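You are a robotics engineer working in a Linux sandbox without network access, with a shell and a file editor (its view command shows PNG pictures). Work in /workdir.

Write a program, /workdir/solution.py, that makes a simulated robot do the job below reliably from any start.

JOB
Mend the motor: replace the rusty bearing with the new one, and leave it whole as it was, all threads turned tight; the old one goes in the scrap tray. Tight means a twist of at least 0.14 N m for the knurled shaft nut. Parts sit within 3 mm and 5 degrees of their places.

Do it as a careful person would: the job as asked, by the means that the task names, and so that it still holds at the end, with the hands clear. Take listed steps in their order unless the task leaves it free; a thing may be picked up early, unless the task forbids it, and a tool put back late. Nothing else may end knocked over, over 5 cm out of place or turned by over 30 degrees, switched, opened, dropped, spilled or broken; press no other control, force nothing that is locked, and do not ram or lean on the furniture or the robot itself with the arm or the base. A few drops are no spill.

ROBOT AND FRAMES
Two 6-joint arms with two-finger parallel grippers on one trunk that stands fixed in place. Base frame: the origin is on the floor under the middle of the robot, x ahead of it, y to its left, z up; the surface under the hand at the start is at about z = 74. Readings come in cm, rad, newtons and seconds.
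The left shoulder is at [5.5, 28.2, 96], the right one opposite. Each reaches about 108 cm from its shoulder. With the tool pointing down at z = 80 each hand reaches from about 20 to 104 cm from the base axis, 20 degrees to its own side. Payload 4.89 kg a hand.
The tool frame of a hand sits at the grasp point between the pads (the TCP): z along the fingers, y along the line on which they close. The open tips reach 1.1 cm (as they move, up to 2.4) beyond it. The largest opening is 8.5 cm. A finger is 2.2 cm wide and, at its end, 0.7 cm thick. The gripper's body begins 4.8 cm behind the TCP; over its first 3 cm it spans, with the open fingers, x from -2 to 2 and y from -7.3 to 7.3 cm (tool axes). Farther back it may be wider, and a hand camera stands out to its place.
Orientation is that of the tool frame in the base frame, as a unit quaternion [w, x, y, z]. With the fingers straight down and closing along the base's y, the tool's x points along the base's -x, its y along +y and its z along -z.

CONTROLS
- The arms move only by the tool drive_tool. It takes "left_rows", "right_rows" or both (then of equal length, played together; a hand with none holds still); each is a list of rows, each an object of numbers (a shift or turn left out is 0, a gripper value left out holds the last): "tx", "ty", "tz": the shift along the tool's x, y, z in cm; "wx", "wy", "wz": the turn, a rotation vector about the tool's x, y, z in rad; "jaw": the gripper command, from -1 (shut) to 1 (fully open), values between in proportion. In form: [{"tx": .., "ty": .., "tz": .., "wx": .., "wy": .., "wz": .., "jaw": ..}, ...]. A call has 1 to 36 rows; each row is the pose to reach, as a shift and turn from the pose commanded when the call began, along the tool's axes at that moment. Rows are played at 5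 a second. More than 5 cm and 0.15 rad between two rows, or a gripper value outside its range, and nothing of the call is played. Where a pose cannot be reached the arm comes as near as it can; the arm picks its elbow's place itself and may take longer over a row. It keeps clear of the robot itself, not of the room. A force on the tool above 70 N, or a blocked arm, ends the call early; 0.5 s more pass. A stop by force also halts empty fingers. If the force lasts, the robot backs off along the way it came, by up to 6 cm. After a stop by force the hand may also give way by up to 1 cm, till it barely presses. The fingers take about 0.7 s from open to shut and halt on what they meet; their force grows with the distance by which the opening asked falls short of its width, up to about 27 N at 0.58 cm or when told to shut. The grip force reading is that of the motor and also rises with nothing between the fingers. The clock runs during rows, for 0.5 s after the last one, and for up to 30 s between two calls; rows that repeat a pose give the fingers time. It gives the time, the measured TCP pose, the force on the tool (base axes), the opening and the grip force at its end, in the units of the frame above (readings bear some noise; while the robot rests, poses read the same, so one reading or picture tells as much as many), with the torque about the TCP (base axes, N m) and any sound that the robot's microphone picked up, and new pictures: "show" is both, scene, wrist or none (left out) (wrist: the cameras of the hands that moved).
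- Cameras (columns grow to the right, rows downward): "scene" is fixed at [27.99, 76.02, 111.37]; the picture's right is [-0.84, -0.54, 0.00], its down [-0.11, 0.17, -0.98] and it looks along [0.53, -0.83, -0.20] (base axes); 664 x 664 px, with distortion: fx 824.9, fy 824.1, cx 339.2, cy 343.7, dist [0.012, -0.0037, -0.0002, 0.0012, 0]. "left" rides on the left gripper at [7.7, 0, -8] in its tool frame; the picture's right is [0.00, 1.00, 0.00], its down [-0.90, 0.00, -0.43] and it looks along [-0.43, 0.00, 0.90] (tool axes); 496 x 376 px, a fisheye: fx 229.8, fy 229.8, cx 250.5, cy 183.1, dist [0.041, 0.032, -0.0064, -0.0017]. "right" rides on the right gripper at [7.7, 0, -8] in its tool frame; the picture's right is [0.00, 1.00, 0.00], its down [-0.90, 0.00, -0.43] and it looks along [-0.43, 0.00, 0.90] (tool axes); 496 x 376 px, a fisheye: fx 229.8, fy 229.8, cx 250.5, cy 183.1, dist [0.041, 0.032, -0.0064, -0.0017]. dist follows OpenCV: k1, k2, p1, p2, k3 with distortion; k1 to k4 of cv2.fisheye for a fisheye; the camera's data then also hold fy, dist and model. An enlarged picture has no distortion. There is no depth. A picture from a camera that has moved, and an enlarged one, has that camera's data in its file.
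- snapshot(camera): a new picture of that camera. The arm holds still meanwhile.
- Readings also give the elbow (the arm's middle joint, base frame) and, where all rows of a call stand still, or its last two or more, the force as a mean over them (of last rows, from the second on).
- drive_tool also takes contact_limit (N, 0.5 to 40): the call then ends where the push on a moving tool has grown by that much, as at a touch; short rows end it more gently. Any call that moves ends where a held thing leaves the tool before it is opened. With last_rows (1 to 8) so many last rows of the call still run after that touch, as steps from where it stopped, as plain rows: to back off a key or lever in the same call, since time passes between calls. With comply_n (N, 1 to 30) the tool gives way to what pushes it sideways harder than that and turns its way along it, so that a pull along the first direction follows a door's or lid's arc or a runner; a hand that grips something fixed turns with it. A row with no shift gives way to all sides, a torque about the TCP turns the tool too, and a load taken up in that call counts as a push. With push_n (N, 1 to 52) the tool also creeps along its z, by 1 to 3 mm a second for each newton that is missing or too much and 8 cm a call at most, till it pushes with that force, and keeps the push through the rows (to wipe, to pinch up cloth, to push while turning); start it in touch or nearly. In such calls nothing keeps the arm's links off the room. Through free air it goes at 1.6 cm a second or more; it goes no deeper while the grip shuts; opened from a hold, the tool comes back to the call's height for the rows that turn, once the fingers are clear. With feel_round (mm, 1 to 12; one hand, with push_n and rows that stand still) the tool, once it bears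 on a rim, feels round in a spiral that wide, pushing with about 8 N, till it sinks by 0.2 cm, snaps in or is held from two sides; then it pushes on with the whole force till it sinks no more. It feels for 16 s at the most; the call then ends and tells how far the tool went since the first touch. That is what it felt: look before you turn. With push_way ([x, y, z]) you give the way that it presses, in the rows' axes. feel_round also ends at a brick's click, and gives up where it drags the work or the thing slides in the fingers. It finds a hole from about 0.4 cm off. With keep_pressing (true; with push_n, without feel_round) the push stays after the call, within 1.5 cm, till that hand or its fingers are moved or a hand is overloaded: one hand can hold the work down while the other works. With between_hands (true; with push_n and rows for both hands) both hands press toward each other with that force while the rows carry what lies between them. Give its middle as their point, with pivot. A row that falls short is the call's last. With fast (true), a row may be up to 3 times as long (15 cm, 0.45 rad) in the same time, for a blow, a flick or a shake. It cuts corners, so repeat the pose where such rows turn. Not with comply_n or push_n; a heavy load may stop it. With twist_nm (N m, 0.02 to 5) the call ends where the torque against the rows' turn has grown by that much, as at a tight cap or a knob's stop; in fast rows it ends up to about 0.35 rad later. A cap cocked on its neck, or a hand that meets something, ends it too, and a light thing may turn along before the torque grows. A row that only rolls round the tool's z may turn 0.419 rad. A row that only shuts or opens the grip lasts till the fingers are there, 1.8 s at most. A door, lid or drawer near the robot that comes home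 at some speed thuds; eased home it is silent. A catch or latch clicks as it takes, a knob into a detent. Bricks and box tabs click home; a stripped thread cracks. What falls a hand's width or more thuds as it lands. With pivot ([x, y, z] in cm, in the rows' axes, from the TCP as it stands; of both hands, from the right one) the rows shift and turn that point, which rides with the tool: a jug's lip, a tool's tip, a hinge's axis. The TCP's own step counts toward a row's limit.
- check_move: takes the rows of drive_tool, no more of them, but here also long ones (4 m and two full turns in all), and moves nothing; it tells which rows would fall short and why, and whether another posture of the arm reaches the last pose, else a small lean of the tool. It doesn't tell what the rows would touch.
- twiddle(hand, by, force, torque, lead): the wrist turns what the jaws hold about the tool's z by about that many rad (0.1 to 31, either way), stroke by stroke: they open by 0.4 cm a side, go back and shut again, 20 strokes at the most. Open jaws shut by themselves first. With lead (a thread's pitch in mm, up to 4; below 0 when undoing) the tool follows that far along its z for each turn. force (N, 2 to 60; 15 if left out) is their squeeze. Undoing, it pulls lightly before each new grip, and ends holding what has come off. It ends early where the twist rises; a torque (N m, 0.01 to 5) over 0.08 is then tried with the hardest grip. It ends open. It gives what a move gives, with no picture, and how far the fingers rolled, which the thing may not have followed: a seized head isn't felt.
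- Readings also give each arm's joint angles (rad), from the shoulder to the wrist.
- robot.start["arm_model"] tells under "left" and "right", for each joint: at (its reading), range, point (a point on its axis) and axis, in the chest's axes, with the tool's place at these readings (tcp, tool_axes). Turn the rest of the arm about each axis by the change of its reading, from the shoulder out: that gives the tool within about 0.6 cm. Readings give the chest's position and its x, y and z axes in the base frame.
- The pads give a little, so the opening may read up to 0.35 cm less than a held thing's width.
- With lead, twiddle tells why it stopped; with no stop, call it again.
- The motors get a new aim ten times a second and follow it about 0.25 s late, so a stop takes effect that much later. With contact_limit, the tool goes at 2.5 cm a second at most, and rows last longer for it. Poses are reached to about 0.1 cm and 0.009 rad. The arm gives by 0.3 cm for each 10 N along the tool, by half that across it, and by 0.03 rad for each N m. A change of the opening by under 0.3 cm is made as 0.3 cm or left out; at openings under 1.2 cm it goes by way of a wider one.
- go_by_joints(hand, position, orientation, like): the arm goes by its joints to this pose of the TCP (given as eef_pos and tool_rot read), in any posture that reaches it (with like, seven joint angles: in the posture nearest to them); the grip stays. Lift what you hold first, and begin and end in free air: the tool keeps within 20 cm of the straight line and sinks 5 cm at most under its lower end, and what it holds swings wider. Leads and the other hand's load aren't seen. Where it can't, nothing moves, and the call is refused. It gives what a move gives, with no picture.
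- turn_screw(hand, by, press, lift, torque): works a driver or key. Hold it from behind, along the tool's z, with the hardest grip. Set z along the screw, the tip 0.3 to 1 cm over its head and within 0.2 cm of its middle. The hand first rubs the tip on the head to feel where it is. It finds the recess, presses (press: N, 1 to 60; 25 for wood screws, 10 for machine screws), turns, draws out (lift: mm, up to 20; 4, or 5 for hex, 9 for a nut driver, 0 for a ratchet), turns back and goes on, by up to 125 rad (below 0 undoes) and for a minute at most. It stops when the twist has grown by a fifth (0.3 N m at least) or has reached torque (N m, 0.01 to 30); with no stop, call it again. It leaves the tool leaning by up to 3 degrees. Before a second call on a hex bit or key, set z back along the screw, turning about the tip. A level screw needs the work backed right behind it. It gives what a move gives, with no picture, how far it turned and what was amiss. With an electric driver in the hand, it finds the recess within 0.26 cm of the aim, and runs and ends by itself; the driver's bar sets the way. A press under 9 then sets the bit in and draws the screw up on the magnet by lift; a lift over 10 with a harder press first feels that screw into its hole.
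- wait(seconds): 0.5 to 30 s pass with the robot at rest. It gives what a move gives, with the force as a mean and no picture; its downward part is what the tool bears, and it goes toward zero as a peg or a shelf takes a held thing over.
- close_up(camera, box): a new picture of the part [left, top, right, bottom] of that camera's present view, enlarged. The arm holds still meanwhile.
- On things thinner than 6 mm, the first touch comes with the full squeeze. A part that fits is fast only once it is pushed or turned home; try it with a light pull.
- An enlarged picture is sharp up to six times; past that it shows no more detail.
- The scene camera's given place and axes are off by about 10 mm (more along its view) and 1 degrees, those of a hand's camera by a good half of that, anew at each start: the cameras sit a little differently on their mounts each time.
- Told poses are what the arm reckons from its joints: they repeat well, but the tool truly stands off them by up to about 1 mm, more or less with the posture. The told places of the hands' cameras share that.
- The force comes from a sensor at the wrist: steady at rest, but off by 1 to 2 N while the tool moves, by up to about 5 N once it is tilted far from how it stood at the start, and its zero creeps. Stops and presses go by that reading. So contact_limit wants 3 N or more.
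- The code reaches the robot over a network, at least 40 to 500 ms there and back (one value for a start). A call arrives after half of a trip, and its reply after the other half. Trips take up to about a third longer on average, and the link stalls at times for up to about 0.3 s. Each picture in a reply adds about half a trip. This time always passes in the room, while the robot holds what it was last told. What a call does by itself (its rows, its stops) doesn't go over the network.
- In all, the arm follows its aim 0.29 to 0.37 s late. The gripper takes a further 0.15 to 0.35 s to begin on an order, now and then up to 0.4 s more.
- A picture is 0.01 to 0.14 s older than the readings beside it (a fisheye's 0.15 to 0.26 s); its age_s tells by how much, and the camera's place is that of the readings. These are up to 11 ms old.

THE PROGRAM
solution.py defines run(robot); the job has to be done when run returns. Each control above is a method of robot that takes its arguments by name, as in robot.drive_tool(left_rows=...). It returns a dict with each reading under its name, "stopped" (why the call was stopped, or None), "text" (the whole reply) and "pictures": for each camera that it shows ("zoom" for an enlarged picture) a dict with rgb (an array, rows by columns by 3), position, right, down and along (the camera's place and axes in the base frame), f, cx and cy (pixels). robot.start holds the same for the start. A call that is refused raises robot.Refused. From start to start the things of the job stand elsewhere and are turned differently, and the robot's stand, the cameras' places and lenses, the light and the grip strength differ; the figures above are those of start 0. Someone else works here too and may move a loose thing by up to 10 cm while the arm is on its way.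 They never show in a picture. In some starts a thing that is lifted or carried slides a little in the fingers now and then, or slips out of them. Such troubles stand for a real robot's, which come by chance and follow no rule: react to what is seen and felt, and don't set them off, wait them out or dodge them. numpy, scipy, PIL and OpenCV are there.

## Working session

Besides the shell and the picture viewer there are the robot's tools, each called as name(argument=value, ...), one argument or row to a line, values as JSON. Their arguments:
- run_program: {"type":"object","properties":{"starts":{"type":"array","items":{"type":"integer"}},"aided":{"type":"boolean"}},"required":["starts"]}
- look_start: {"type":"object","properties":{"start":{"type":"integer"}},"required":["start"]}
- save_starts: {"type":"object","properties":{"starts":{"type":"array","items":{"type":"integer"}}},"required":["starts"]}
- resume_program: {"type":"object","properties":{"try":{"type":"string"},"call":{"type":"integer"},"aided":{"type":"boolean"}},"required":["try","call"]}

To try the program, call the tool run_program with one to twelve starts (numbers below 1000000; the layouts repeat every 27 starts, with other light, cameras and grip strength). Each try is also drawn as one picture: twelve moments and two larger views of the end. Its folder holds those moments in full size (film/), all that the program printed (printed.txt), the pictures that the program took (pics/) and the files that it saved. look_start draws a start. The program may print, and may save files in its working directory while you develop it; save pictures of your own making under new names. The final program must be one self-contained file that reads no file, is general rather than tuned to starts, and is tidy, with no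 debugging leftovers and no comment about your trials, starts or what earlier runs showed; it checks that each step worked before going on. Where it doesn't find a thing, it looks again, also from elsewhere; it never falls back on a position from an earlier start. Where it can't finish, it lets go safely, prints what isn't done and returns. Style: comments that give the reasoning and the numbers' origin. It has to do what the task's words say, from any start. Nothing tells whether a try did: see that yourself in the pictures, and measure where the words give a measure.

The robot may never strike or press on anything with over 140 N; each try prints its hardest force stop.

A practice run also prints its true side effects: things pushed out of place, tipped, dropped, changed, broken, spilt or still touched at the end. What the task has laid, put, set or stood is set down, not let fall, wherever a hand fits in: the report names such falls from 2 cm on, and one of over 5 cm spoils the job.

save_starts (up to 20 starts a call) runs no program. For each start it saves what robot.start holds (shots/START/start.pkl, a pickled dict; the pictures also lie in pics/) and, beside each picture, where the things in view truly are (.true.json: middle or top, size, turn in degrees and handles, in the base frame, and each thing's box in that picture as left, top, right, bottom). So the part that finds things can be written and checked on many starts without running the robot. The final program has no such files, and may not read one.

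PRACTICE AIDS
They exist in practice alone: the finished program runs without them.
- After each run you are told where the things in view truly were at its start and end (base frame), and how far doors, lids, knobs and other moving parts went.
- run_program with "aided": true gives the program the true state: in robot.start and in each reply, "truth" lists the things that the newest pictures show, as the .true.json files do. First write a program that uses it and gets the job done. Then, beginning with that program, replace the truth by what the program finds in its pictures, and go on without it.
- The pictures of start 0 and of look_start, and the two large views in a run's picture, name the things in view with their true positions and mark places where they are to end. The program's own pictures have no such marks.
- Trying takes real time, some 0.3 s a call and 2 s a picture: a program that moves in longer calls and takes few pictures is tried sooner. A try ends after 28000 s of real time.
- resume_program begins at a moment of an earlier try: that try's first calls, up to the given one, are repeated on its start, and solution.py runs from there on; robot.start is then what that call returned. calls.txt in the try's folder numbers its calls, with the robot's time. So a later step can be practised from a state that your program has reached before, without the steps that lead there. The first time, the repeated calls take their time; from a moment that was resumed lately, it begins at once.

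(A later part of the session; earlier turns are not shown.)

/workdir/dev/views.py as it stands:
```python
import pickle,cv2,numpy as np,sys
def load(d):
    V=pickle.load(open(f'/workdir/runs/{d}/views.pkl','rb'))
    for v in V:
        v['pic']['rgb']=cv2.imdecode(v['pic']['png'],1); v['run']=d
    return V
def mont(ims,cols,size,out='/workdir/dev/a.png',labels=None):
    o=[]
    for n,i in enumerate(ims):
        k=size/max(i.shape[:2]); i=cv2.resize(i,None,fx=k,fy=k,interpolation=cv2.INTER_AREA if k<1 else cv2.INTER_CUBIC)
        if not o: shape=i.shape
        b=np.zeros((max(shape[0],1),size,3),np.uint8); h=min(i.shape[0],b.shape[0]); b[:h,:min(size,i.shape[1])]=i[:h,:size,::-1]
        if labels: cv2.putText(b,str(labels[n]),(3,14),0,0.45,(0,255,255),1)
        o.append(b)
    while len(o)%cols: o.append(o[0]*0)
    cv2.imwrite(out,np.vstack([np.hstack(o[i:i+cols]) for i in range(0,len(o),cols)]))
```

```bash
cd /workdir; cat src/60_handling*
```

```text
# --------------------------------------------------------------------------------------
# Moving about, finding parts, picking them up and putting them down
# --------------------------------------------------------------------------------------

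YAWS = np.arange(-10, 11) * 0.25  # the wrist rolls a good 2.5 rad either way
TILT_LIMITS = -0.45, 1.1  # beyond these the camera or the hand's back comes too near the bench
TILTS = np.r_[-0.45:1:0.15, 1.1]
RIGHTS_ITSELF = 0.35  # every part falls onto its base from this lean; the least stable does from 0.68


class Handler:
    def __init__(self, robot):
        self.robot, self.scene = robot, Scene()
        self.left, self.right = Arm(robot, 'left'), Arm(robot, 'right')
        self.arm = self.left  # the one at work; the other keeps out of the way
        self.last_seen, self.missed = {}, []  # where each lost part was; tool poses of failed grips

    # Travel

    def safe(self, pose, opening=None):
        """The pose, raised as far as it takes to be 1 cm clear of everything."""
        arm, rises = self.arm, np.arange(0, 32, 0.5)
        room = arm.clearance(pose, opening or arm.opening, self.scene.hazards(), rises[:, None] * Z, arm.load_hull())
        blocked = np.flatnonzero(room < 1)
        return pose.shifted(Z * (rises[blocked[-1]] + 0.5 if len(blocked) else 0))

    def feasible(self, pose, opening=None):
        """The safe pose nearest to this one that the arm reaches, or None."""
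        inward = unit(at_height(self.arm.base - pose.p, 0))
        tries = (self.safe(pose.shifted(inward * step), opening) for step in range(0, 40, 2))
        return next((each for each in tries if self.arm.reaches(each)), None)

    def travel(self, goal):
        """Go up, across and down.  A load stays as low as is safe, where a slip does least harm."""
        arm = self.arm
        start, angles = arm.pose, np.array([angles_of(arm.pose.R), angles_of(goal.R)])
        n = int(max(apart(start.p, goal.p) / 2.2, np.abs(angles[1] - angles[0]).sum() / 0.12)) + 1
        path = []
        for s in np.linspace(0, 1, n + 1):
            point = start.p + s * (goal.p - start.p)
            if arm.load is not None:
                point[2] = min(start.p[2], goal.p[2])
            pose = Pose(point, attitude(*(angles[0] + s * (angles[1] - angles[0]))))
            path.append(self.feasible(pose) or self.safe(pose))
        heights = [max(pose.p[2] for pose in path[max(i - 1, 0):i + 2]) for i in range(n + 1)]
        path = [Pose(at_height(pose.p, z), pose.R) for pose, z in zip(path, heights)]
        above = self.safe(goal)
        arrived = arm.follow([self.safe(start)] + (path if n > 1 else []) + [above])
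        if arrived and above.p[2] > goal.p[2]:
            arrived = arm.follow([goal], contact_limit=6)
        if not arrived:
            raise Mishap(f'the {arm.side} hand was held up on its way')

    def withdraw(self):
        """Take the working hand up and back to its own side."""
        rest = Pose(at_height(self.arm.base + X * 44, self.scene.top + 30), DOWN)
        if apart(self.arm.pose.p, rest.p) > 2:
            self.travel(rest)

    def use(self, arm):
        if arm is not self.arm:
            self.withdraw()
            self.arm = arm

    def arm_for(self, point):
        """The left arm wherever it can both pick and lift, else the right."""
        for arm in (self.left, self.right):
            if all(arm.reaches(Pose(point + Z * rise, DOWN)) for rise in (2, 13)):
                return arm
        return None

    # Looking

    def overview(self, point, height, yaw=0.0):
        """A wide picture from about this far over a place; None if it shows no bench."""
        pose = self.feasible(Pose(at_height(point, self.scene.top + height), attitude(yaw)), OPEN)
        if pose is None:
            return None
        self.travel(pose)
        if self.arm.load is None:
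            self.arm.grip(OPEN)
        view = self.arm.snapshot()
        if view.bench is None:
            return None
        self.scene.learn(view)
        return view

    def calibrate(self, part, pose):
        """Find how the camera truly sits, on a part of known height; its pose, or None.

        Turning the hand round the part tells the camera's place from the part's.  Near and far
        views tell a turn of the camera from a shift, and views from the side show its roll.
        """
        arm, middle, shots = self.arm, part.middle(pose), []
        for x, y, rise, yaw in ((-5, 8, 13, 0), (-5, -8, 13, 0), (-1, 0, 7, 1.45), (-1, 0, 7, -1.45), (-1, 0, 7, 0)):
            goal = self.feasible(Pose(middle + turn(Z * yaw) @ [x, y, rise], attitude(yaw)))
            if goal is None:
                continue
            self.travel(goal)
            view = arm.close_up(middle, part.span + 3.5)
            found, score = fit_uncalibrated(part, view, pose, 3)
            if score > GOOD_FIT:
                shots.append((view.pose * arm.fix.inverse(), view.pose.local(part.middle(found))))

        def misfit(unknowns):
            # The arm stands off by up to 0.1, a picture's depth is 6 times as unsure, and the
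            # task puts the camera's error at about 0.5 cm (more along its view) and 0.01 rad.
            fix, target = Pose(unknowns[:3], turn(unknowns[3:6])), at_height(unknowns[6:], middle[2])
            errors = [((told * fix).local(target) - seen, unit(seen)) for told, seen in shots]
            errors = [(error - 0.83 * ray * (error @ ray)) / 0.05 for error, ray in errors]
            return np.concatenate(errors + [unknowns[:3] / [0.5, 0.5, 0.9], unknowns[3:6] / 0.01])

        while len(shots) >= 4:
            solution = least_squares(misfit, np.r_[np.zeros(6), middle[:2]])
            misses = np.abs(solution.fun[:-6]).reshape(-1, 3).max(1)
            if misses.max() < 4:
                arm.fix, arm.calibrated = Pose(solution.x[:3], turn(solution.x[3:6])), True
                return part.placed(at_height(solution.x[6:], middle[2]), pose.R)
            del shots[misses.argmax()]
        return None

    def look_at(self, part, pose, avoid=None):
        """A close-up from over the part, with a yaw that is well away from 'avoid'."""
        arm, scene, middle, options = self.arm, self.scene, part.middle(pose), []
        # Look as the hand will grip, so that errors cancel; but both blades show best from the side.
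        wish = wrap(heading(pose.R[:, 0]) + np.pi / 2, np.pi) if part is PROPELLER else self.yaw_for(part, pose)
        blockers, back = scene.things(part), 0 if pose.lean < 0.25 else 2.5
        for yaw in np.r_[wish, YAWS[::2]]:
            for rise in (0, 5):
                over = middle + Z * (part.height / 2 + (9 if part is PROPELLER else 6) + rise) - level(yaw) * back
                tool = self.safe(Pose(over, attitude(yaw)))
                if arm.reaches(tool) and (avoid is None or abs(wrap(yaw - avoid)) > 0.9):
                    eye = arm.camera(tool).p
                    covered = hidden(part.outline(pose, eye, 16)[0], eye, blockers).mean()
                    options.append((covered + 0.15 * abs(yaw - wish) + 0.015 * tool.p[2], tool))
        if not options:
            raise Mishap(f'the {arm.side} hand cannot get over the {part.name}')
        self.travel(min(options, key=lambda option: option[0])[1])
        arm.grip(max(arm.asked, 2 * part.radius + 1.4))
        return arm.close_up(middle, part.span + part.height / 2 + 2)

    def fit_on_shaft(self, part, view, R):
        """The part, if the view shows it threaded on the shaft at any height."""
        scene = self.scene
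        guesses = [Pose(scene.on_axis(part.seat), R @ spin) for spin in spins(part)]
        rises = np.arange(-0.2, SHAFT_TOP + 0.4 - part.seat, 0.07)[:, None] * Z
        pose, score = fit(part, view, guesses, rises, scene.things(part), leeway((0.02, 0.02, 0.3), 0.01, 0.1), 3)
        return pose if score > GOOD_FIT else None

    def fit_lying(self, part, view, point, radius, known=np.eye(3)):
        """The part, in whatever way it lies, if the view shows it near this point; and the fit's quality."""
        scene, ray, best = self.scene, unit(view.pose.p - point), (None, GOOD_FIT)
        blockers, shifts = scene.things(part), disc(radius, 0.14 * np.sqrt(part.span))

        def resting(R, height):
            return part.placed(point + ray * (scene.top + height + part.sag(R) - point[2]) / ray[2], R)

        # First as it was or upside down, then any way on the ground, then caught higher up on another thing.
        rounds = [([part.placed(point, R @ spin) for R in part.either_way(known) for spin in spins(part)], 0.04)]
        for height in (0.3, 2.5, 5, 7.5, 10):
            if height < 1 or gap(part.middle(resting(np.eye(3), height)), blockers) < part.span + 0.5:
                rounds.append(([resting(R, height) for R in attitudes(part)], 0.2))
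        for guesses, lean in rounds:
            pose, score = fit(part, view, guesses, shifts, blockers, leeway(0.4, lean, 0.2), 8)
            if score > best[1] and scene.bears(part, pose):
                best = part.righted(pose), score
            if best[1] > SURE_FIT:
                break
        return best

    def inspect(self, part, pose):
        """Measure a part from close by; None if it is not where it was thought to be."""
        scene = self.scene
        if scene.on_shaft(part, pose):
            self.use(self.left)
            R = turn(Z * heading(pose.R[:, 0]))
            return self.fit_on_shaft(part, self.look_at(part, pose), R)
        arm = self.arm_for(part.middle(pose))
        if arm is None:
            return None
        self.use(arm)
        if not arm.calibrated:
            self.overview(pose.p, 16)
            pose = self.calibrate(part, pose)
            if pose is None:
                return None
        views = [self.look_at(part, pose)]
        pose, _ = self.fit_lying(part, views[0], part.middle(pose), 2, pose.R)
        if pose is None:
            return None
        blockers, play = scene.things(part), leeway(0.3, 0.1, 0.1)
        if scene.lies_flat(part, pose):
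            # The ground's height is better known than the depth that one picture gives.
            ray = unit(views[0].pose.p - part.middle(pose))
            pose = pose.shifted(ray * (scene.floor_under(pose.p) - pose.p[2]) / ray[2])
            return Pose(pose.p, turn(Z * heading(pose.R[:, 0])))
        # Anything else gets a second view, which settles its height and which end is its top.
        views.append(self.look_at(part, pose, avoid=arm.yaw))
        cuts = [view.aimed(part.middle(pose), part.span + 2.5, 40 / np.sqrt(part.span)) for view in views]
        guesses = [pose, self.fit_lying(part, views[1], part.middle(pose), 1.5, pose.R)[0]]
        guesses = [part.placed(part.middle(guess), R) for guess in guesses if guess for R in part.either_way(guess.R)]
        guesses = [refine(part, guess, cuts, blockers, play) for guess in guesses]
        scores = [np.mean([quality(part, guess, cut, blockers) for cut in cuts]) for guess in guesses]
        return part.righted(guesses[np.argmax(scores)]) if max(scores) > 0.75 * GOOD_FIT else None

    def sightings(self, part, view):
        """Whatever passes for the part in a wide picture and in a close-up from the same place, best first."""
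        found = []
        for point in self.scene.suspects(part, view):
            found.append(self.fit_lying(part, self.arm.close_up(point, part.span + 4), point, 2.5))
            if found[-1][1] > SURE_FIT:
                break
        return [pose for pose, _ in sorted(found, key=lambda entry: -entry[1]) if pose]

    def search(self, part):
        """Look for a part from several sides, first round where it was last, then over the whole bench."""
        scene, motor = self.scene, self.scene.motor.p
        last = self.last_seen.get(part, motor)
        lookouts = [(last - X * 3, 19, 0), (last, 19, -1.5), (last, 19, 1.5)]
        lookouts += [(motor + [x, y, 0], height, yaw) for x, y, height, yaw in (
            (-8, -25, 24, 0), (-5, 25, 24, 0), (4, 12, 17, -1.8), (4, -12, 17, 1.8), (-14, 0, 20, 0),
            (-10, 45, 24, 1.2), (-10, 55, 24, 0), (-10, -40, 24, -1.2), (-10, -60, 24, 0))]
        for point, height, yaw in lookouts:
            self.use(self.left if point[1] > -25 else self.right)
            view = self.overview(point, height, yaw)
            if view is None:
                continue
            threaded = apart(point, motor) < 15 and self.fit_on_shaft(
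                part, self.arm.close_up(scene.on_axis(part.seat + 2), part.span + 3), np.eye(3))
            for pose in [threaded] if threaded else self.sightings(part, view)[:2]:
                scene.where[part] = pose
                pose = self.inspect(part, pose)
                del scene.where[part]
                if pose is not None:
                    return pose
        raise Stuck(f'the {part.name} is nowhere to be seen within reach')

    def locate(self, part):
        """Where the part is right now."""
        where = self.scene.where
        pose = self.inspect(part, where[part]) if part in where else None
        if pose is None:
            if part in where:
                self.last_seen[part] = where.pop(part).p
            print(f'Looking for the {part.name}.')
            pose = self.search(part)
        where[part] = pose
        return pose

    # Picking up

    @staticmethod
    def yaw_for(part, pose):
        """The likely yaw of the grip: along the blades, or with the camera at a fallen part's top."""
        if part is PROPELLER:
            return wrap(heading(pose.R[:, 0]) + 0.4, np.pi) - 0.4
        if np.sin(pose.lean) < 0.25:
            return 0.0
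        yaw = heading(-pose.axis)
        return yaw if abs(yaw) < YAWS[-1] else wrap(yaw, np.pi)

    @staticmethod
    def holds(part, pose):
        """Where the fingers may close: place, heading of the pads, roll, width, depths of the tips, cost."""
        middle, width, on_side = part.middle(pose), 2 * part.radius, abs(pose.axis[2]) < 0.3
        usual = finger_reach(width) - part.hold + part.height / 2
        depths = usual - np.array([0, 0.2, 0.4]) if pose.lean < 0.2 else (1.0, 0.55, 0.3)
        if part is PROPELLER:
            line = heading(pose.R[:, 0])
            for skew, roll in product((0, -0.25, 0.25), (0, -0.2, 0.2)):
                yield middle, line + skew, roll, part.height if on_side else width, depths, 3 * abs(skew) + 4 * abs(roll)
            for (r, w, h), blade in product(BLADE[2:4], (-1, 1)):  # by a blade, which only serves to move it
                _, across, rise = np.abs(turn(-Z * line) @ pose.R @ [0, blade * w, h])
                yield middle + pose.R[:, 0] * blade * r, line, 0, 2 * across, rise + np.array([0.9, 0.5, 0.3, 0.15]), 4
        elif np.sin(pose.lean) < 0.2:
            for line in np.arange(12) * np.pi / 12:
                yield middle, line, 0, width, depths, 0
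        else:
            for roll in (0, -0.3, 0.3) if on_side else [0]:
                yield middle, heading(pose.axis), roll, width, depths, 4 * abs(roll)
            if on_side and part is not CAP:  # by its faces, which only serves to move it
                yield middle, heading(pose.axis) + np.pi / 2, 0, part.height, depths, 6

    def grasps(self, part, pose):
        """Ways to take a part, as (cost, tool pose, width between the fingers)."""
        for place, line, roll, width, depths, penalty in self.holds(part, pose):
            yaws = [yaw for yaw in wrap(line + np.array([0, np.pi])) if abs(yaw) < YAWS[-1] + 0.2]
            for yaw, tilt in product(yaws, TILTS):
                # The tilt that would stand the part upright, and the lean that would be left.
                R = attitude(yaw, tilt, roll)
                needed = np.arctan2(pose.axis @ R[:, 0], -pose.axis @ R[:, 2])
                needed = wrap(needed - 0.3, np.pi) + 0.3 if part.reversible else needed
                left = abs(needed - np.clip(needed, *TILT_LIMITS))
                cost = penalty + 4 * max(left - RIGHTS_ITSELF, 0) + abs(tilt) + 1.5 * min(abs(needed), 1.5)
                cost += 2 * sum(apart(place, other.p) < 2 and abs(R[:, 1] @ other.R[:, 1]) > 0.98 for other in self.missed)
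                for aside, (rank, depth) in product((0, 0.4, -0.4, 0.8, -0.8), enumerate(depths)):
                    tool = Pose(place + R @ [aside, 0, depth - finger_reach(width)], R)
                    yield cost + 0.15 * abs(yaw + 0.1) + abs(aside) + 0.3 * rank, tool, width

    def plan_grasp(self, part, pose):
        """The cheapest grasp that has room, with wide margins if possible: tool pose, width, opening."""
        arm, things, blades = self.arm, self.scene.things(part), part.solids(pose)[1:]
        options = sorted(self.grasps(part, pose), key=lambda option: option[0])
        for spare, margin, dearest in ((1.4, 0.5, 0.6), (0.8, 0.2, 2), (1.2, 0.3, 20), (0.6, 0.05, 20)):
            ground = [Solid(slab.pose, *(slab.half + [margin, margin, 0])) for slab in self.scene.ground()]
            for cost, tool, width in options:
                if cost > options[0][0] + dearest:
                    break
                way_in = [-tool.axis * back + Z * up for back, up in ((0, 0), (1.5, 0), (3, 0), (4.5, 0), (4.5, 3), (4.5, 7))]
                if (all(arm.clearance(tool, each, ground)[0] > 0.04 for each in (width, width + spare))
                        and arm.clearance(tool, width + spare, things + blades, way_in).min() > min(margin, spare / 2)
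                        and arm.clearance(tool, width, things)[0] > margin
                        and arm.reaches(tool) and arm.reaches(self.safe(tool.shifted(way_in[3])))):
                    return tool, width, width + spare
        raise Mishap(f'there is no room to grip the {part.name}')

    def close_on(self, part, width):
        """Grip the part that is between the fingers."""
        arm = self.arm
        # 1.1 short of its width gives the full squeeze, and after a slip the fingers stay off the shaft.
        arm.grip(max(width - 1.1, 0))
        if not 0.9 * width - 0.35 < arm.opening < width + 0.35:  # facets and soft pads read less
            arm.release()
            raise Mishap(f'the fingers did not close on the {part.name}')
        # The pads centre the part, and turn its bore till it lies along them or square to them.
        held = arm.pose.inverse() * self.scene.where.pop(part)
        squared = unit(held.axis * ([1, 0, 1] if abs(held.axis[1]) < 0.7 else Y))
        arm.load, arm.held = part, part.placed(part.middle(held) * [1, 0, 1], turn(np.cross(held.axis, squared)) @ held.R)

    def pick(self, part):
        """Pick up a part that has just been located."""
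        arm = self.arm
        tool, width, opening = self.plan_grasp(part, self.scene.where[part])
        before = tool.shifted(-tool.axis * 4.5)
        arm.grip(opening)
        self.travel(before)
        self.missed.append(tool)
        arm.follow([tool], contact_limit=5)
        if np.linalg.norm(arm.pose.p - tool.p) > 0.35:
            arm.follow([before])
            raise Mishap(f'the fingers met something on their way to the {part.name}')
        self.close_on(part, width)
        self.missed.clear()
        if tool.axis[2] > -0.99:  # a slanted grip comes out the way it went in
            arm.follow([before], contact_limit=15)

    def check_load(self):
        """Measure how the part sits in the fingers, as it may have slid or swung; gives the view."""
        arm, part = self.arm, self.arm.load
        view = arm.close_up((arm.pose * arm.held)(Z * part.height / 3), part.span + part.height / 2 + 1.5)
        middle, R = part.middle(arm.pose * arm.held), arm.pose.R
        down = np.arange(-0.2, part.height / 2 + 2, 0.05)[:, None] * -Z
        anywhere = (disc(part.height / 2 + 1.4, 0.1) @ turn(X * np.pi / 2).T + Z * 0.5) @ R.T  # between the pads
        best, found = GOOD_FIT, None
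        # One view hardly tells a shift along its own line, so the plainer story gets a head start.
        for handicap, shifts, swings, loose in ((0.0, down, [0], 0.04), (0.05, anywhere, [0], 0.2),
                                                (0.07, anywhere, np.arange(-12, 13) * 0.25, 0.2)):
            guesses = [part.placed(middle, R @ turn(Y * swing) @ arm.held.R @ spin)
                       for swing in swings for spin in spins(part) if spin[0, 0] > 0.85]
            play = leeway((loose, 0.1, 0.2), (0.02, loose / 2), 0.1, R)
            pose, score = fit(part, view, guesses, shifts, self.scene.things(), play)
            if score - handicap > best:
                best, found = score - handicap, pose
            if best > 0.74:
                break
        if found is None:
            arm.drive([{}])  # raises if the fingers have closed on nothing meanwhile
            return None
        arm.held = arm.pose.inverse() * found
        return view

    # Putting down

    def bench_spots(self, part):
        """Free places on the bench and their costs: near the motor, and far from the edges."""
        scene = self.scene
        spots = scene.on_axis(0) + disc(45, 1.5)
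        distance, inland = np.linalg.norm(spots - scene.on_axis(0), axis=1), look_up(scene.inland, spots)
        good = (distance > 9 + part.radius) & (inland > 5) & (look_up(depth_of(scene.free), spots) > part.radius + 2)
        good &= gap(spots + Z, scene.things()) > part.radius + 3
        return spots[good], (distance + 1.2 * np.maximum(15 - inland, 0))[good]

    def plan_rest(self, spots, costs, taker=None):
        """A tool pose that sets the load on one of the spots, as upright as can be; or None."""
        arm, part, scene = self.arm, self.arm.load, self.scene
        hull, tips = arm.held(part.hull()), hand_balls(arm.opening)[0][hand_balls(arm.opening)[1] == 0]
        things, ground, room = scene.things(), scene.ground(), depth_of(scene.free)
        if taker is not None:
            good = [taker.reaches(Pose(spot + unit(spot - taker.base) * 2 + Z * 14, DOWN)) for spot in spots]
            spots, costs = spots[good], costs[good]
        options = []
        for tilt, roll in [(tilt, 0) for tilt in TILTS] + [(0, 0.6), (0, -0.6)]:
            lean = part.righted(Pose(np.zeros(3), attitude(0, tilt, roll) @ arm.held.R)).lean
            cost = 80 * max(lean - RIGHTS_ITSELF, 0) + 25 * lean + 8 * abs(tilt) + 20 * abs(roll)
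            for yaw in np.r_[arm.yaw, YAWS]:
                R = attitude(yaw, tilt, roll)
                offset = at_height(-R @ part.middle(arm.held), -(np.vstack([hull, tips]) @ R[2]).min())
                options.append((cost + 4 * abs(yaw - arm.yaw), Pose(offset, R)))
        pairs = np.add.outer([cost for cost, _ in options], costs)
        ups, hopeless = np.arange(0, 12, 2)[:, None] * Z, set()
        for i, k in zip(*np.unravel_index(np.argsort(pairs, axis=None), pairs.shape)):
            tool = options[i][1].shifted(spots[k])
            if i in hopeless or not arm.reaches(tool) or not arm.reaches(tool.shifted(Z * 13)):
                continue
            if arm.clearance(tool, arm.opening, ground[:1])[0] < -0.01:
                hopeless.add(i)
            elif ((part is not PROPELLER or look_up(room, tool(hull)).min() > 1.5)
                  and gap(tool(hull) + ups[:, None], things).min() > (2.5 if part is PROPELLER else 1.5)
                  and arm.clearance(tool, arm.opening + 1.4, things, ups).min() > 0.9):
                return tool
        return None

    def set_down(self, rest, height, colour):
        """Take the load to a planned rest on ground of this height and colour; false if it is not fit."""
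        arm, part, scene = self.arm, self.arm.load, self.scene
        planned = arm.held
        self.travel(self.safe(rest))
        view = self.check_load()
        spot = at_height(part.middle(rest * planned), scene.top + height)
        if view is not None:
            points = spot + disc(part.radius + 0.8, 0.4)
            points = points[view.visible(points, part.solids(arm.pose * arm.held)) & view.past_hand(points)]
            if len(points) > 10:
                masks = colour_masks(sample(view.rgb, view.project(points)[None]), view.bench)
                if masks[colour].mean() < 0.75:
                    scene.free &= np.linalg.norm(scene.cells - at_height(spot, 0), axis=-1) > part.radius + 1
                    return False
            if planned.axis @ arm.held.axis < np.cos(RIGHTS_ITSELF):
                return False

        def clearance():
            points = np.vstack([arm.held(part.hull()), hand_balls(arm.opening)[0]])
            return arm.pose(points)[:, 2].min() - spot[2]

        arm.lower(clearance())
        if clearance() > 0.6 and self.check_load() is not None and clearance() > 0.6:
            scene.free &= np.linalg.norm(scene.cells - at_height(spot, 0), axis=-1) > part.radius + 1
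            return False
        pose = part.righted(arm.pose * arm.held)
        R = turn(Z * heading(pose.R[:, 0])) if pose.lean < 0.7 else pose.R
        arm.release()
        scene.where[part] = part.placed(at_height(part.middle(pose), spot[2] + part.sag(R)), R)
        return True

    def park(self, taker=None):
        """Set the load down on a free part of the bench that the taker reaches too."""
        for _ in range(4):
            rest = self.plan_rest(*self.bench_spots(self.arm.load), taker or self.left)
            if rest is None:
                self.overview(self.scene.motor.p + [-6, 10, 0], 20)
            elif self.set_down(rest, 0, TEAL):
                return
        raise Stuck(f'there is no place to set down the {self.arm.load.name}')

    def recover(self):
        """After a mishap: note where a lost part went, or set down one that is still held."""
        arm, part, scene = self.arm, self.arm.load, self.scene
        if part is None:
            return
        arm.read(self.robot.wait(seconds=1))  # for the fingers to close, or a fallen part to come to rest
        if not arm.empty:
            self.park()
            return
        arm.load = None
        arm.grip(2 * part.radius + 1.4)
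        self.last_seen[part] = arm.pose.p
        if apart(arm.pose.p, scene.motor.p) < 1:  # most likely it slid down the shaft
            scene.where[part] = Pose(scene.on_axis(part.seat), turn(Z * heading((arm.pose * arm.held).R[:, 0])))
```

```bash
cd /workdir; cat src/70_job*; cat dev/hook.py; cat dev/common.py; cat dev/t_lying.py
```

```text
# --------------------------------------------------------------------------------------
# The job
# --------------------------------------------------------------------------------------

PITCH = 0.125  # of the shaft's thread
STROKE = np.radians(225)  # a multiple of 45 degrees, so each new grip meets the same kind of facet
LEAD = PITCH * STROKE / (2 * np.pi)
TIGHT = 0.28  # N m: twice what is asked, since the sensor is off by up to 0.04; it meets a hard stop here
SEATED = 0.25  # a part's height is measured to about 0.1; the task allows 0.3
TRUE_TURN = np.radians(2.5)  # half of what the task allows


class Repair(Handler):
    def __init__(self, robot):
        super().__init__(robot)
        self.home = {}  # the turn of bell and propeller as found
        self.tight = False
        self.cap_pushes, self.snapped = 0, False

    def persist(self, step, *parts):
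        """Repeat a step, each time from a fresh look, till it reports that it is done."""
        trouble = 'it would not go'
        for _ in range(14):
            try:
                self.recover()
                if step(*parts):
                    return
            except (Mishap, self.robot.Refused) as mishap:
                trouble = str(mishap)
                print(f'Trying again: {trouble}.')
        raise Stuck(trouble)

    # Getting one's bearings

    def get_bearings(self):
        """Find the motor, feel the bench, calibrate the left camera and note how things stand."""
        scene, left = self.scene, self.left
        self.arm = self.right
        self.use(left)
        for x, y in ((70, 18), (80, 12), (65, -5), (65, 35), (55, 15)):  # spread over what the arm reaches
            view = self.overview((x, y), 32)
            scene.motor = view and scene.find_plate(view)
            if scene.motor is not None:
                break
        else:
            raise Stuck('the motor is nowhere to be seen')
        motor = scene.motor.p
        self.overview(motor + [-3, 12, 0], 30)
        self.overview(motor + [-3, -14, 0], 30)
        scene.find_leaflet()
        scene.where = {CAP: Pose(scene.on_axis(CAP.seat))}
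        self.feel_bench()

        self.overview(motor - X * 5, 24)
        cap = Pose(scene.on_axis(CAP.seat))
        cap, score = fit_uncalibrated(CAP, left.close_up(cap.p, 6), cap, 4)
        if score < GOOD_FIT:
            raise Mishap('the cap does not show on the motor')
        scene.motor = Pose(at_height(cap.p, 0), scene.motor.R)
        cap = scene.where[CAP] = Pose(scene.on_axis(CAP.seat))
        cap = self.calibrate(CAP, cap)
        if cap is None:
            raise Mishap('the views of the cap do not agree')
        scene.motor = Pose(at_height(cap.p, 0), scene.motor.R)

        scene.where = {part: Pose(scene.on_axis(part.seat)) for part in (CAP, NUT)}
        scene.teal[:] = scene.pale[:] = False  # map it anew with the calibrated camera
        self.overview(motor - X * 3, 21)
        for part in (PROPELLER, BELL):
            pose = self.fit_on_shaft(part, left.close_up(scene.on_axis(part.seat), part.span + 3), np.eye(3))
            if pose is None:
                raise Mishap(f'the {part.name} does not show on the motor')
            self.home[part] = turn(Z * heading(pose.R[:, 0]))
            scene.where[part] = Pose(scene.on_axis(part.seat), self.home[part])
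        scene.where[OLD] = Pose(scene.on_axis(OLD.seat))
        # Nothing is taken apart before the new bearing and the tray have been found.
        for offset in ((-5, 20, 0), (-5, -22, 0), (-12, 0, 0), (0, -32, 0), (0, 32, 0)):
            view = self.overview(motor + offset, 26)
            for pose in self.sightings(NEW, view)[:1] if view and NEW not in scene.where else []:
                scene.where[NEW] = Pose(at_height(pose.p, scene.top)) if pose.lean < 0.2 else pose
            if offset[1] <= 0 and NEW in scene.where and scene.tray is not None:
                break
        else:
            raise Mishap('the new bearing or the tray is nowhere to be seen')
        scene.find_leaflet()
        return True

    def feel_bench(self):
        """Touch the bench on a free spot; the grips pass only 0.14 cm over it."""
        scene, arm = self.scene, self.arm
        spots, costs = self.bench_spots(BELL)
        costs += 100 * (np.linalg.norm(spots - scene.on_axis(0), axis=1) < PROPELLER.span + 8)
        spot = next((spot for spot in spots[np.argsort(costs)] if self.arm_for(spot + X * 3) is arm), None)
        if spot is None:
            raise Mishap('no free spot shows on the bench')
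        arm.grip(2.5)
        self.travel(Pose(spot + Z * 18, DOWN))
        self.travel(Pose(spot + Z * 7, DOWN))
        heights = []
        for _ in range(6):
            if arm.lower(arm.pose.p[2] - finger_reach(arm.opening) - (heights or [scene.top])[-1]):
                heights.append(arm.pose.p[2] - finger_reach(arm.opening))
                arm.shift(Z * 0.5)
            if len(heights) > 1 and abs(heights[-1] - heights[-2]) < 0.1:
                scene.top = np.mean(heights[-2:])
                arm.shift(Z * 15)
                return
        raise Mishap('the bench could not be felt')

    # At the shaft

    def reach_shaft(self, part, yaw):
        """Bring the open fingers round a part that is on the shaft."""
        arm, scene = self.arm, self.scene
        height = scene.where[part].p[2] - scene.top
        height = part.seat if height < part.seat + SEATED else height
        tool = Pose(scene.on_axis(height + part.hold), attitude(yaw))
        arm.grip(2 * part.radius + 1.4)
        self.travel(self.safe(tool))
        arm.follow([tool], contact_limit=5)
        if np.linalg.norm(arm.pose.p - tool.p) > 0.35:
            raise Mishap(f'the fingers met something on their way to the {part.name}')
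        return tool

    def unscrew(self):
        """Undo the nut stroke by stroke till it follows a light pull; ends holding it."""
        arm = self.arm
        tool = self.reach_shaft(NUT, -STROKE / 2)
        for _ in range(20):
            self.close_on(NUT, 2 * NUT.radius)
            arm.roll(-STROKE, sink=-LEAD)
            tool = tool.shifted(Z * LEAD)
            nearly_off = tool.p[2] - NUT.hold - self.scene.top > THREAD_TOP - 0.5 * LEAD
            if nearly_off and arm.shift(Z * 0.6, step=0.1, contact_limit=6):
                return
            self.regrip(tool)
        raise Mishap('the nut does not come off')

    def regrip(self, tool):
        """Let go of the nut and roll back to the start of a stroke."""
        arm = self.arm
        self.scene.where[NUT] = Pose(tool.p - Z * NUT.hold)
        arm.release()
        arm.roll(arm.yaw - angles_of(tool.R)[0])
        arm.follow([tool])

    def screw_down(self):
        """Run the nut down and tighten it till the wrist feels TIGHT."""
        arm, scene = self.arm, self.scene
        tool = self.reach_shaft(NUT, STROKE / 2)
        lowest = scene.top + NUT.seat + NUT.hold
        for _ in range(18):
            zero = arm.twist
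            self.close_on(NUT, 2 * NUT.radius)
            # Full speed only while the seat is surely more than a stroke away.
            far = tool.p[2] - lowest > 3 * LEAD
            sink = LEAD if tool.p[2] > lowest else 0.0
            if not arm.roll(STROKE, 0.41 if far else 0.12, sink, twist_nm=0.1):
                # Near the seat the twist is read at rest; the last steps add 0.15 N m at most.
                while arm.yaw > -YAWS[-1] and arm.twist - zero < TIGHT:
                    arm.roll(0.022 if arm.twist - zero > 0.13 else 0.07)
            self.tight = arm.twist - zero >= TIGHT
            tool = tool.shifted(-Z * sink)
            if self.tight:
                arm.release()
                scene.where[NUT] = Pose(scene.on_axis(NUT.seat))
                return
            self.regrip(tool)
        raise Mishap('the nut does not come tight')

    def take(self, part):
        """Get a part that has just been located into the hand, from the shaft or from anywhere else."""
        arm, scene = self.arm, self.scene
        pose = scene.where[part]
        if not scene.on_shaft(part, pose):
            self.pick(part)
            return
        if part is NUT:
            self.unscrew()
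        else:
            self.reach_shaft(part, self.yaw_for(part, pose))
            self.close_on(part, 2 * part.radius)
        # Straight up till its underside has passed the tip.  The cap's fit lets go at about 10 N.
        rise = scene.top + SHAFT_TOP + 0.5 - (arm.pose * arm.held).p[2]
        if not arm.shift(Z * rise, contact_limit=35):
            scene.where[part] = arm.pose * arm.held
            arm.release()
            raise Mishap(f'the {part.name} does not come off the shaft')
        if part is NUT:
            arm.roll(arm.yaw)

    def over_shaft(self, height):
        """The tool pose that holds the load upright on the shaft's line, turned as it was found."""
        arm, part = self.arm, self.arm.load
        held = part.righted(Pose(np.zeros(3), DOWN) * arm.held)
        axis = np.cross(held.axis, Z)
        upright = turn(unit(axis) * held.lean)
        yaws = [0.0]
        if part.period:  # the very same turn if the wrist has it, else one that looks the same
            yaw = heading(self.home[part][:, 0]) - heading(upright @ held.R[:, 0])
            yaws = sorted(wrap(yaw + np.arange(0, 2 * np.pi, part.period)), key=lambda each: abs(each - arm.yaw))
        R = turn(Z * next(yaw for yaw in yaws if abs(yaw) < 2)) @ upright
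        return Pose(self.scene.on_axis(height) - R @ held.p, R @ DOWN)

    def press_home(self):
        """Let the load feel its way onto the shaft and down to its seat, and let go."""
        arm, part, scene = self.arm, self.arm.load, self.scene
        seat, force = THREAD_TOP if part is NUT else part.seat, 8
        if part is CAP:  # it snaps on under about 10 N
            force, self.cap_pushes = 20 + 4 * min(self.cap_pushes, 3), self.cap_pushes + 1
        for _ in range(3):  # the bell may stop at the shaft's tip, and once more on the stator
            arm.drive([{}] * 4, push_n=force, feel_round=4, push_way=(-arm.pose.R[2]).tolist())
            self.snapped = part is CAP and any(sound in arm.text.partition('heard')[2] for sound in ('snap', 'click'))
            height = part.middle(arm.pose * arm.held)[2] - part.height / 2 - scene.top
            if height < seat + 0.3:
                break
        bore = 3.0 if part is BELL else 0.0  # how high its bore begins
        if height + bore > SHAFT_TOP - 0.3:
            raise Mishap(f'the {part.name} did not find the shaft')
        R = turn(Z * heading((arm.pose * arm.held).R[:, 0]))
        arm.release()
        scene.where[part] = Pose(scene.on_axis(seat), R)

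    def mount(self):
        """Put the load on the shaft; false if it sits too badly in the fingers for that."""
        arm, part = self.arm, self.arm.load

        def square():
            held = part.righted(Pose(np.zeros(3), DOWN) * arm.held)
            # The hand must not come down on what is under the part, and must have 0.3 cm of it.
            deepest, shallowest = part.hold - 0.35, finger_reach(arm.opening) + part.height - 0.3
            return held.lean < 0.2 and deepest < -held.p[2] < shallowest and abs(held.p[0]) < 1.5

        if not square():
            return False
        self.travel(self.safe(self.over_shaft(SHAFT_TOP)))
        if self.check_load() is None or not square():
            return False
        entry = self.over_shaft(SHAFT_TOP + 0.3 - (3.0 if part is BELL else 0.0))
        arm.follow([Pose(at_height(entry.p, arm.pose.p[2]), entry.R)])
        arm.follow([entry], contact_limit=4)
        self.press_home()
        return True

    def askew(self, part, pose):
        """How far a part on the shaft is turned from how it was found."""
        return wrap(heading(pose.R[:, 0]) - heading(self.home[part][:, 0]), part.period) if part.period else 0.0

    # The steps; each begins with a look and is repeated till that look shows it done

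    def take_off(self, part):
        pose = self.locate(part)
        if self.scene.lies_flat(part, pose) and apart(pose.p, self.scene.motor.p) > part.radius + 8:
            return True
        self.take(part)
        self.park()
        return False

    def scrap(self):
        """Lay the rusty bearing in the tray.  If it fell in, it is taken up and laid down after all."""
        scene = self.scene
        self.locate(OLD)
        self.take(OLD)
        for _ in range(3):
            offsets = disc(3, 1)
            spots, costs = scene.tray.p + Z * (scene.top + TRAY_FLOOR) + offsets, 4 * np.linalg.norm(offsets, axis=1)
            rest = self.plan_rest(spots, costs)
            if rest is None:
                break
            laid = self.set_down(rest, TRAY_FLOOR, RED)
            self.overview(scene.tray.p - X * 4, 18)  # to see the result, or where the tray has gone
            if laid:
                point = OLD.middle(scene.where[OLD])
                pose, _ = self.fit_lying(OLD, self.arm.close_up(point, 5), point, 2)
                return pose is not None and scene.in_tray(OLD.middle(pose))
        self.park(self.right if self.arm is self.left else self.left)  # for the other hand
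        return False

    def put_on(self, part):
        scene = self.scene
        pose = self.locate(part)
        if not scene.on_shaft(part, pose):
            self.take(part)
            if self.arm is not self.left or not self.mount():
                self.park()
            return False
        height = pose.p[2] - scene.top
        seated = abs(height - part.seat) < SEATED and abs(self.askew(part, pose)) < TRUE_TURN
        if part is NUT and self.tight and not seated:  # tight too high up: off and on again
            self.tight = False
            self.take(NUT)
            self.park()
        elif part is NUT and not self.tight and height < THREAD_TOP + 0.3:
            self.screw_down()
        elif seated and (part is not CAP or self.snapped or self.cap_pushes > 2):
            return True
        else:
            self.reach_shaft(part, self.yaw_for(part, pose))
            self.close_on(part, 2 * part.radius)
            if part.period:
                self.arm.roll(self.askew(part, pose), 0.1)
            self.press_home()
        return False

    def true_propeller(self):
        """The propeller spins freely and may have been nudged; turn it back by a blade."""
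        arm, scene = self.left, self.scene
        pose = self.locate(PROPELLER)
        askew = self.askew(PROPELLER, pose)
        if abs(askew) < TRUE_TURN:
            return True
        # The blade is widest 5 cm out.  Take the one that stays farther from the leaflet.
        now = wrap(heading(pose.R[:, 0]) - askew / 2 - np.pi + 0.3, np.pi) + np.pi - 0.3 + askew / 2
        yaw = wrap(now - askew / 2, np.pi) + askew / 2
        arc = [Pose(scene.on_axis(PROPELLER.seat + 2.3) + level(now - back) * 5.2, attitude(yaw - back))
               for back in np.linspace(0, askew, 2 + int(abs(askew) / 0.08))]
        arm.grip(4.2)
        self.travel(arc[0])
        arm.grip(2.0)
        arm.follow(arc[1:], contact_limit=15)
        arm.grip(4.2)
        scene.where[PROPELLER] = Pose(pose.p, turn(-Z * askew) @ pose.R)
        return False

    def clear_hands(self):
        """Set down what may still be held, and take the hand away."""
        try:
            self.recover()
        except (Mishap, Stuck):
            arm = self.arm
            if arm.load is not None:  # no good place: straight down till it rests on something
                part, arm.load = arm.load, None
                arm.follow([Pose(at_height(arm.pose.p, self.scene.top), arm.pose.R)], contact_limit=4)
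                arm.grip(2 * part.radius + 1.4)
        self.withdraw()


def run(robot):
    job = Repair(robot)
    steps = [('find the motor, the new bearing and the tray', job.get_bearings)]
    steps += [(f'take off the {part.name}', job.take_off, part) for part in (CAP, NUT, PROPELLER, BELL)]
    steps += [('put the rusty bearing in the tray', job.scrap)]
    steps += [(f'put on the {part.name}', job.put_on, part) for part in (NEW, BELL, PROPELLER, NUT, CAP)]
    steps += [('set the propeller as it was', job.true_propeller)]
    try:
        while steps:
            job.persist(*steps[0][1:])
            print('Done:', steps.pop(0)[0])
    except Stuck as reason:
        print(f'Giving up: {reason}. Not done:', '; '.join(step[0] for step in steps))
    try:
        job.clear_hands()
    except (Mishap, robot.Refused) as reason:
        print(f'The hand is not clear: {reason}.')


# ---- dev hook ----
import sys as _sys, time as _time, traceback as _tb, pickle as _pk
np.set_printoptions(precision=2, suppress=True, linewidth=200)
_LOG = open('log.txt', 'w')
_S = dict(n=0, truth={}, clock=0, views=[])
_NAMES = {'shaft nut': 'knurled shaft nut', 'propeller': 'long propeller'}
def _log(*a):
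    print(*a, file=_LOG, flush=True)
_print = print
def print(*a, **k):
    if 'file' in k or not str(a[0]).startswith(('Done', 'Looking')): _print(*a, **k)
    if 'file' not in k: _log('>>>>', *a)
def _stack():
    names = [f.name for f in _tb.extract_stack() if f.name not in ('call', '_stack', 'run', '_run', 'persist', 'drive', 'follow', 'wrapped', '<module>', '_run_code', '_run_module_as_main', '_drop_drive')]
    return '/'.join(names[-3:])
class _Proxy:
    def __init__(s, robot):
        s._r = robot; s.start = robot.start; s.Refused = robot.Refused
        for t in robot.start.get('truth') or []: _S['truth'][t['name']] = t
    def __getattr__(s, name):
        def call(**kw):
            r = getattr(s._r, name)(**kw)
            _S['n'] += 1; _S['clock'] = r.get('clock', _S['clock'])
            side = 'right' if 'right_rows' in kw or kw.get('camera') == 'right' else 'left'
            if r.get('truth') and r.get('pictures'):
                _S['truth'] = {t['name']: t for t in r['truth']}
            if side + '_tool_rot' not in r:
                _log(f"{_S['n']} {side[0]} {_stack()} {name}", r['text'][:200] if _S['n'] < 5 else ''); return r
            w, x, y, z = r[side + '_tool_rot']
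            ang = angles_of(Rotation.from_quat([x, y, z, w]).as_matrix())
            o = {k: v for k, v in kw.items() if not k.endswith('rows') and k not in ('push_way', 'camera', 'box')}
            heard = r['text'].partition('heard')[2].split('\n')[0][:40]
            extra = ('REACH ' if 'out of reach' in r['text'] else '') + (str(r['stopped'])[:70] if r['stopped'] else '') + (' HEARD' + heard if heard else '')
            _log(f"{_S['n']} [{r['clock']:.0f}] {side[0]} {_stack()} {'' if name == 'drive_tool' else name} n{len(kw.get(side + '_rows', []))} {o or ''} p{np.array(r[side + '_eef_pos'])} a{ang} f{np.round(r[side + '_ft_force'])} t{r[side + '_torque'][2]} w{r[side + '_gripper_width']} g{r[side + '_gripper_force']} {extra}")
            return r
        return call
def _cmp(part, pose):
    t = _S['truth'].get(_NAMES.get(part.name, part.name))
    if pose is None: return f"None true {t and t['centre']} tilt {t and t['tilt']}"
    out = f"mid {part.middle(pose)} lean {np.degrees(pose.lean):.0f} yaw {np.degrees(heading(pose.R[:, 0])):.1f}"
    if t: out += f" ERR {part.middle(pose) - t['centre']} ttilt {t['tilt']} tyaw {t['yaw']}"
    return out
def _wrap(cls, name, after):
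    f = getattr(cls, name)
    def wrapped(self, *a, **k):
        t0 = _time.process_time(); r = f(self, *a, **k)
        _log(f'   # {name} {_time.process_time() - t0:.1f}s', after(self, r, *a)); return r
    setattr(cls, name, wrapped)
_fit = fit
def fit(part, view, *a, **k):
    pose, score = _fit(part, view, *a, **k)
    _log(f'      fit {part.name} n{len(a[0])} q{score:.2f}', '' if pose is None else f'{part.middle(pose)} lean {np.degrees(pose.lean):.0f}')
    return pose, score
_wrap(Handler, 'inspect', lambda s, r, part, pose: part.name + ' ' + _cmp(part, r))
_wrap(Handler, 'calibrate', lambda s, r, part, pose: f'{_cmp(part, r)} fix {s.arm.fix.p} {Rotation.from_matrix(s.arm.fix.R).as_rotvec() * 57.3}')
_wrap(Handler, 'check_load', lambda s, r: f'{r is not None} held {s.arm.held.p} ' + _cmp(s.arm.load, s.arm.pose * s.arm.held))
_wrap(Handler, 'plan_rest', lambda s, r, *a: r and f'{r.p} {angles_of(r.R)}')
_wrap(Handler, 'plan_grasp', lambda s, r, *a: f'{r[0].p} {angles_of(r[0].R)} {r[1:]}')
_wrap(Scene, 'learn', lambda s, r, v: f"tray {s.tray and (s.tray.p, round(np.degrees(heading(s.tray.R[:, 0]))))} true {[(t['centre'], t['yaw']) for t in _S['truth'].values() if t['name'] == 'scrap tray']}")
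_wrap(Scene, 'find_leaflet', lambda s, r: f"{s.leaflet and (s.leaflet.p, round(np.degrees(heading(s.leaflet.R[:, 0]))))} true {[(t['centre'], t['yaw']) for t in _S['truth'].values() if t['name'] == 'motor leaflet']}")
_wrap(Scene, 'find_plate', lambda s, r, v: r and r.p)
_wrap(Scene, 'suspects', lambda s, r, *a: np.round(r, 1).tolist())
_wrap(Repair, 'feel_bench', lambda s, r: s.scene.top)
_view_of = Arm.view_of
def _vo(self, picture, pose):
    v = _view_of(self, picture, pose)
    if picture is not self.lens:
        _S['views'].append(dict(n=_S['n'], png=cv2.imencode('.jpg', v.rgb, [cv2.IMWRITE_JPEG_QUALITY, 96])[1], p=pose.p, R=pose.R, f=v.f, c=v.centre, fish=v.fisheye, bench=v.bench, tp=v.tool.p, tR=v.tool.R, w=v.opening, truth=dict(_S['truth'])))
    return v
Arm.view_of = _vo
#EXTRA
_run = run
def run(robot):
    t0 = _time.time()
    try:
        _run(_Proxy(robot))
    except Exception:
        _log(_tb.format_exc()); _print(_tb.format_exc()[-350:])
    finally:
        _pk.dump(_S['views'], open('views.pkl', 'wb'))
        _print('calls', _S['n'], 'clock', _S['clock'], 'real', round(_time.time() - t0))
import sys,glob,time,pickle; sys.path.insert(0,'/workdir/dev')
for _f in sorted(glob.glob('/workdir/src/[0-7]*.py')): exec(compile(open(_f).read(),_f,'exec'))
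from views import load, mont
np.set_printoptions(precision=2,suppress=True,linewidth=170)
RUNS=('012_start0','012_start5','012_start9','012_start12','012_start17','012_start26')
NAMES=dict(cap='spinner cap',nut='knurled shaft nut',prop='long propeller',bell='motor bell',old='rusty bearing',new='new bearing',tray='scrap tray')
PARTS=dict(cap=CAP,nut=NUT,prop=PROPELLER,bell=BELL,old=OLD,new=NEW)
def tipz(w): return 1.1+np.sqrt(5.75**2-(3.7-(8.5-w)/2)**2)-4.4
def mk(v,fix=Pose(np.zeros(3)),bench=None):
    pic=v['pic']; T=Pose(v['p'],v['R']); w=v['w']
    return View(pic['rgb'],Pose(pic['position'],np.c_[pic['right'],pic['down'],pic['along']])*fix,[pic['f'],pic.get('fy',pic['f'])],[pic['cx'],pic['cy']],pic.get('dist'),bench,T,w)
def truth(v,k):
    for t in v['truth'] or []:
        if t['name']==NAMES[k]: return t
def tpose(v,k):
    t=truth(v,k)
    if t is None: return None
    return Pose(np.r_[t['centre'][:2],t['foot_top_z'][0]],turn(Z*np.radians(t['yaw'])))
def draw(view,part,pose,bl=[],img=None,col=(0,255,0)):
    img=view.rgb.copy() if img is None else img
    P,uv,ac,_=view.edges_of(part,pose,bl,96)
    for u in uv: cv2.circle(img,tuple(np.round(u*16).astype(int)),12,col,-1,cv2.LINE_AA,4)
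    return img
def play(*s): return np.diag(np.array(s,float))
def load2(run):
    V={}
    for v in pickle.load(open(f'/workdir/runs/{run}/views.pkl','rb')):
        w=View(cv2.imdecode(v['png'],1),Pose(v['p'],v['R']),v['f'],v['c'],v['fish'],v['bench'],Pose(v['tp'],v['tR']),v['w']); w.truth=v['truth']; V[v['n']]=w
    return V
def tp2(w,k,off=(0,0,0)):
    t=w.truth[NAMES[k]]; return PARTS[k].placed(np.array(t['centre'])+off,turn(Z*np.radians(t['yaw'])))
import sys; sys.path.insert(0,'dev')
from common import *
from concurrent.futures import ProcessPoolExecutor
def handler(v):
    h=Handler.__new__(Handler); s=h.scene=Scene(); T=v.truth
    return h
def scene_of(run,V,n):
    T={}
    for m in sorted(V):
        if m<=n: T.update(V[m].truth)
    s=Scene(); 
    first=V[sorted(V)[3]].truth
    c=[t for m in sorted(V)[:8] for t in V[m].truth.values() if t['name']=='spinner cap'][0]['centre']
    s.motor=Pose([c[0],c[1],0])
    if 'scrap tray' in T: s.tray=Pose(np.r_[T['scrap tray']['centre'][:2],0],turn(Z*np.radians(T['scrap tray']['yaw'])))
    for k,p in PARTS.items():
        t=T.get(NAMES[k])
        if t and t['tilt']<15 and t['centre'][2]>70: s.where[p]=p.placed(np.array(t['centre']),turn(Z*np.radians(t['yaw'])))
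    s.inland[:]=10
    return s
def job(a):
    run,k,ns=a; V=load2(run); out=[]
    for n in ns:
        v=V[n]; t=v.truth[NAMES[k]]; c=np.array(t['centre'])
        h=Handler.__new__(Handler); h.scene=scene_of(run,V,n); part=PARTS[k]
        ray=unit(v.pose.p-c); point=c+ray*(74+0.4+0.6*part.radius-c[2])/ray[2]+[0.4,-0.3,0]
        import common as C
        qs=[]; f0=C.fit
        def f1(*a,**kw):
            r=f0(*a,**kw); qs.append(round(float(r[1]),2)); return r
        C.fit=f1; r=h.fit_lying(part,v,point,2.5); C.fit=f0
        pose=r[0] if isinstance(r,tuple) else r
        out.append(f"{run} {n} {k} tilt {t['tilt']} z {c[2]} sc {v.scale(c):.0f} q {qs} "+('None' if pose is None else f"lean {np.degrees(pose.lean):.0f} err {part.middle(pose)-c}"))
    return out
if __name__=='__main__':
    jobs=[]
    for d in sorted(sum([glob.glob(f'runs/{a}*') for a in sys.argv[1:]],[])):
        run=d.split('/')[-1]; V=load2(run)
        for k in PARTS:
            ns=[]
            for n,v in V.items():
                t=v.truth.get(NAMES[k])
                if t and v.fisheye is None and t['tilt']>15 and not (PARTS[k].reversible and t['tilt']>165) and 73<t['centre'][2]<78:
                    c=np.array(t['centre'])
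                    if np.abs(v.project(c)-248).max()<110: ns.append(n)
            if ns: jobs.append((run,k,ns[:14]))
    with ProcessPoolExecutor(2) as ex:
        for o in ex.map(job,jobs): print('\n'.join(o))
```

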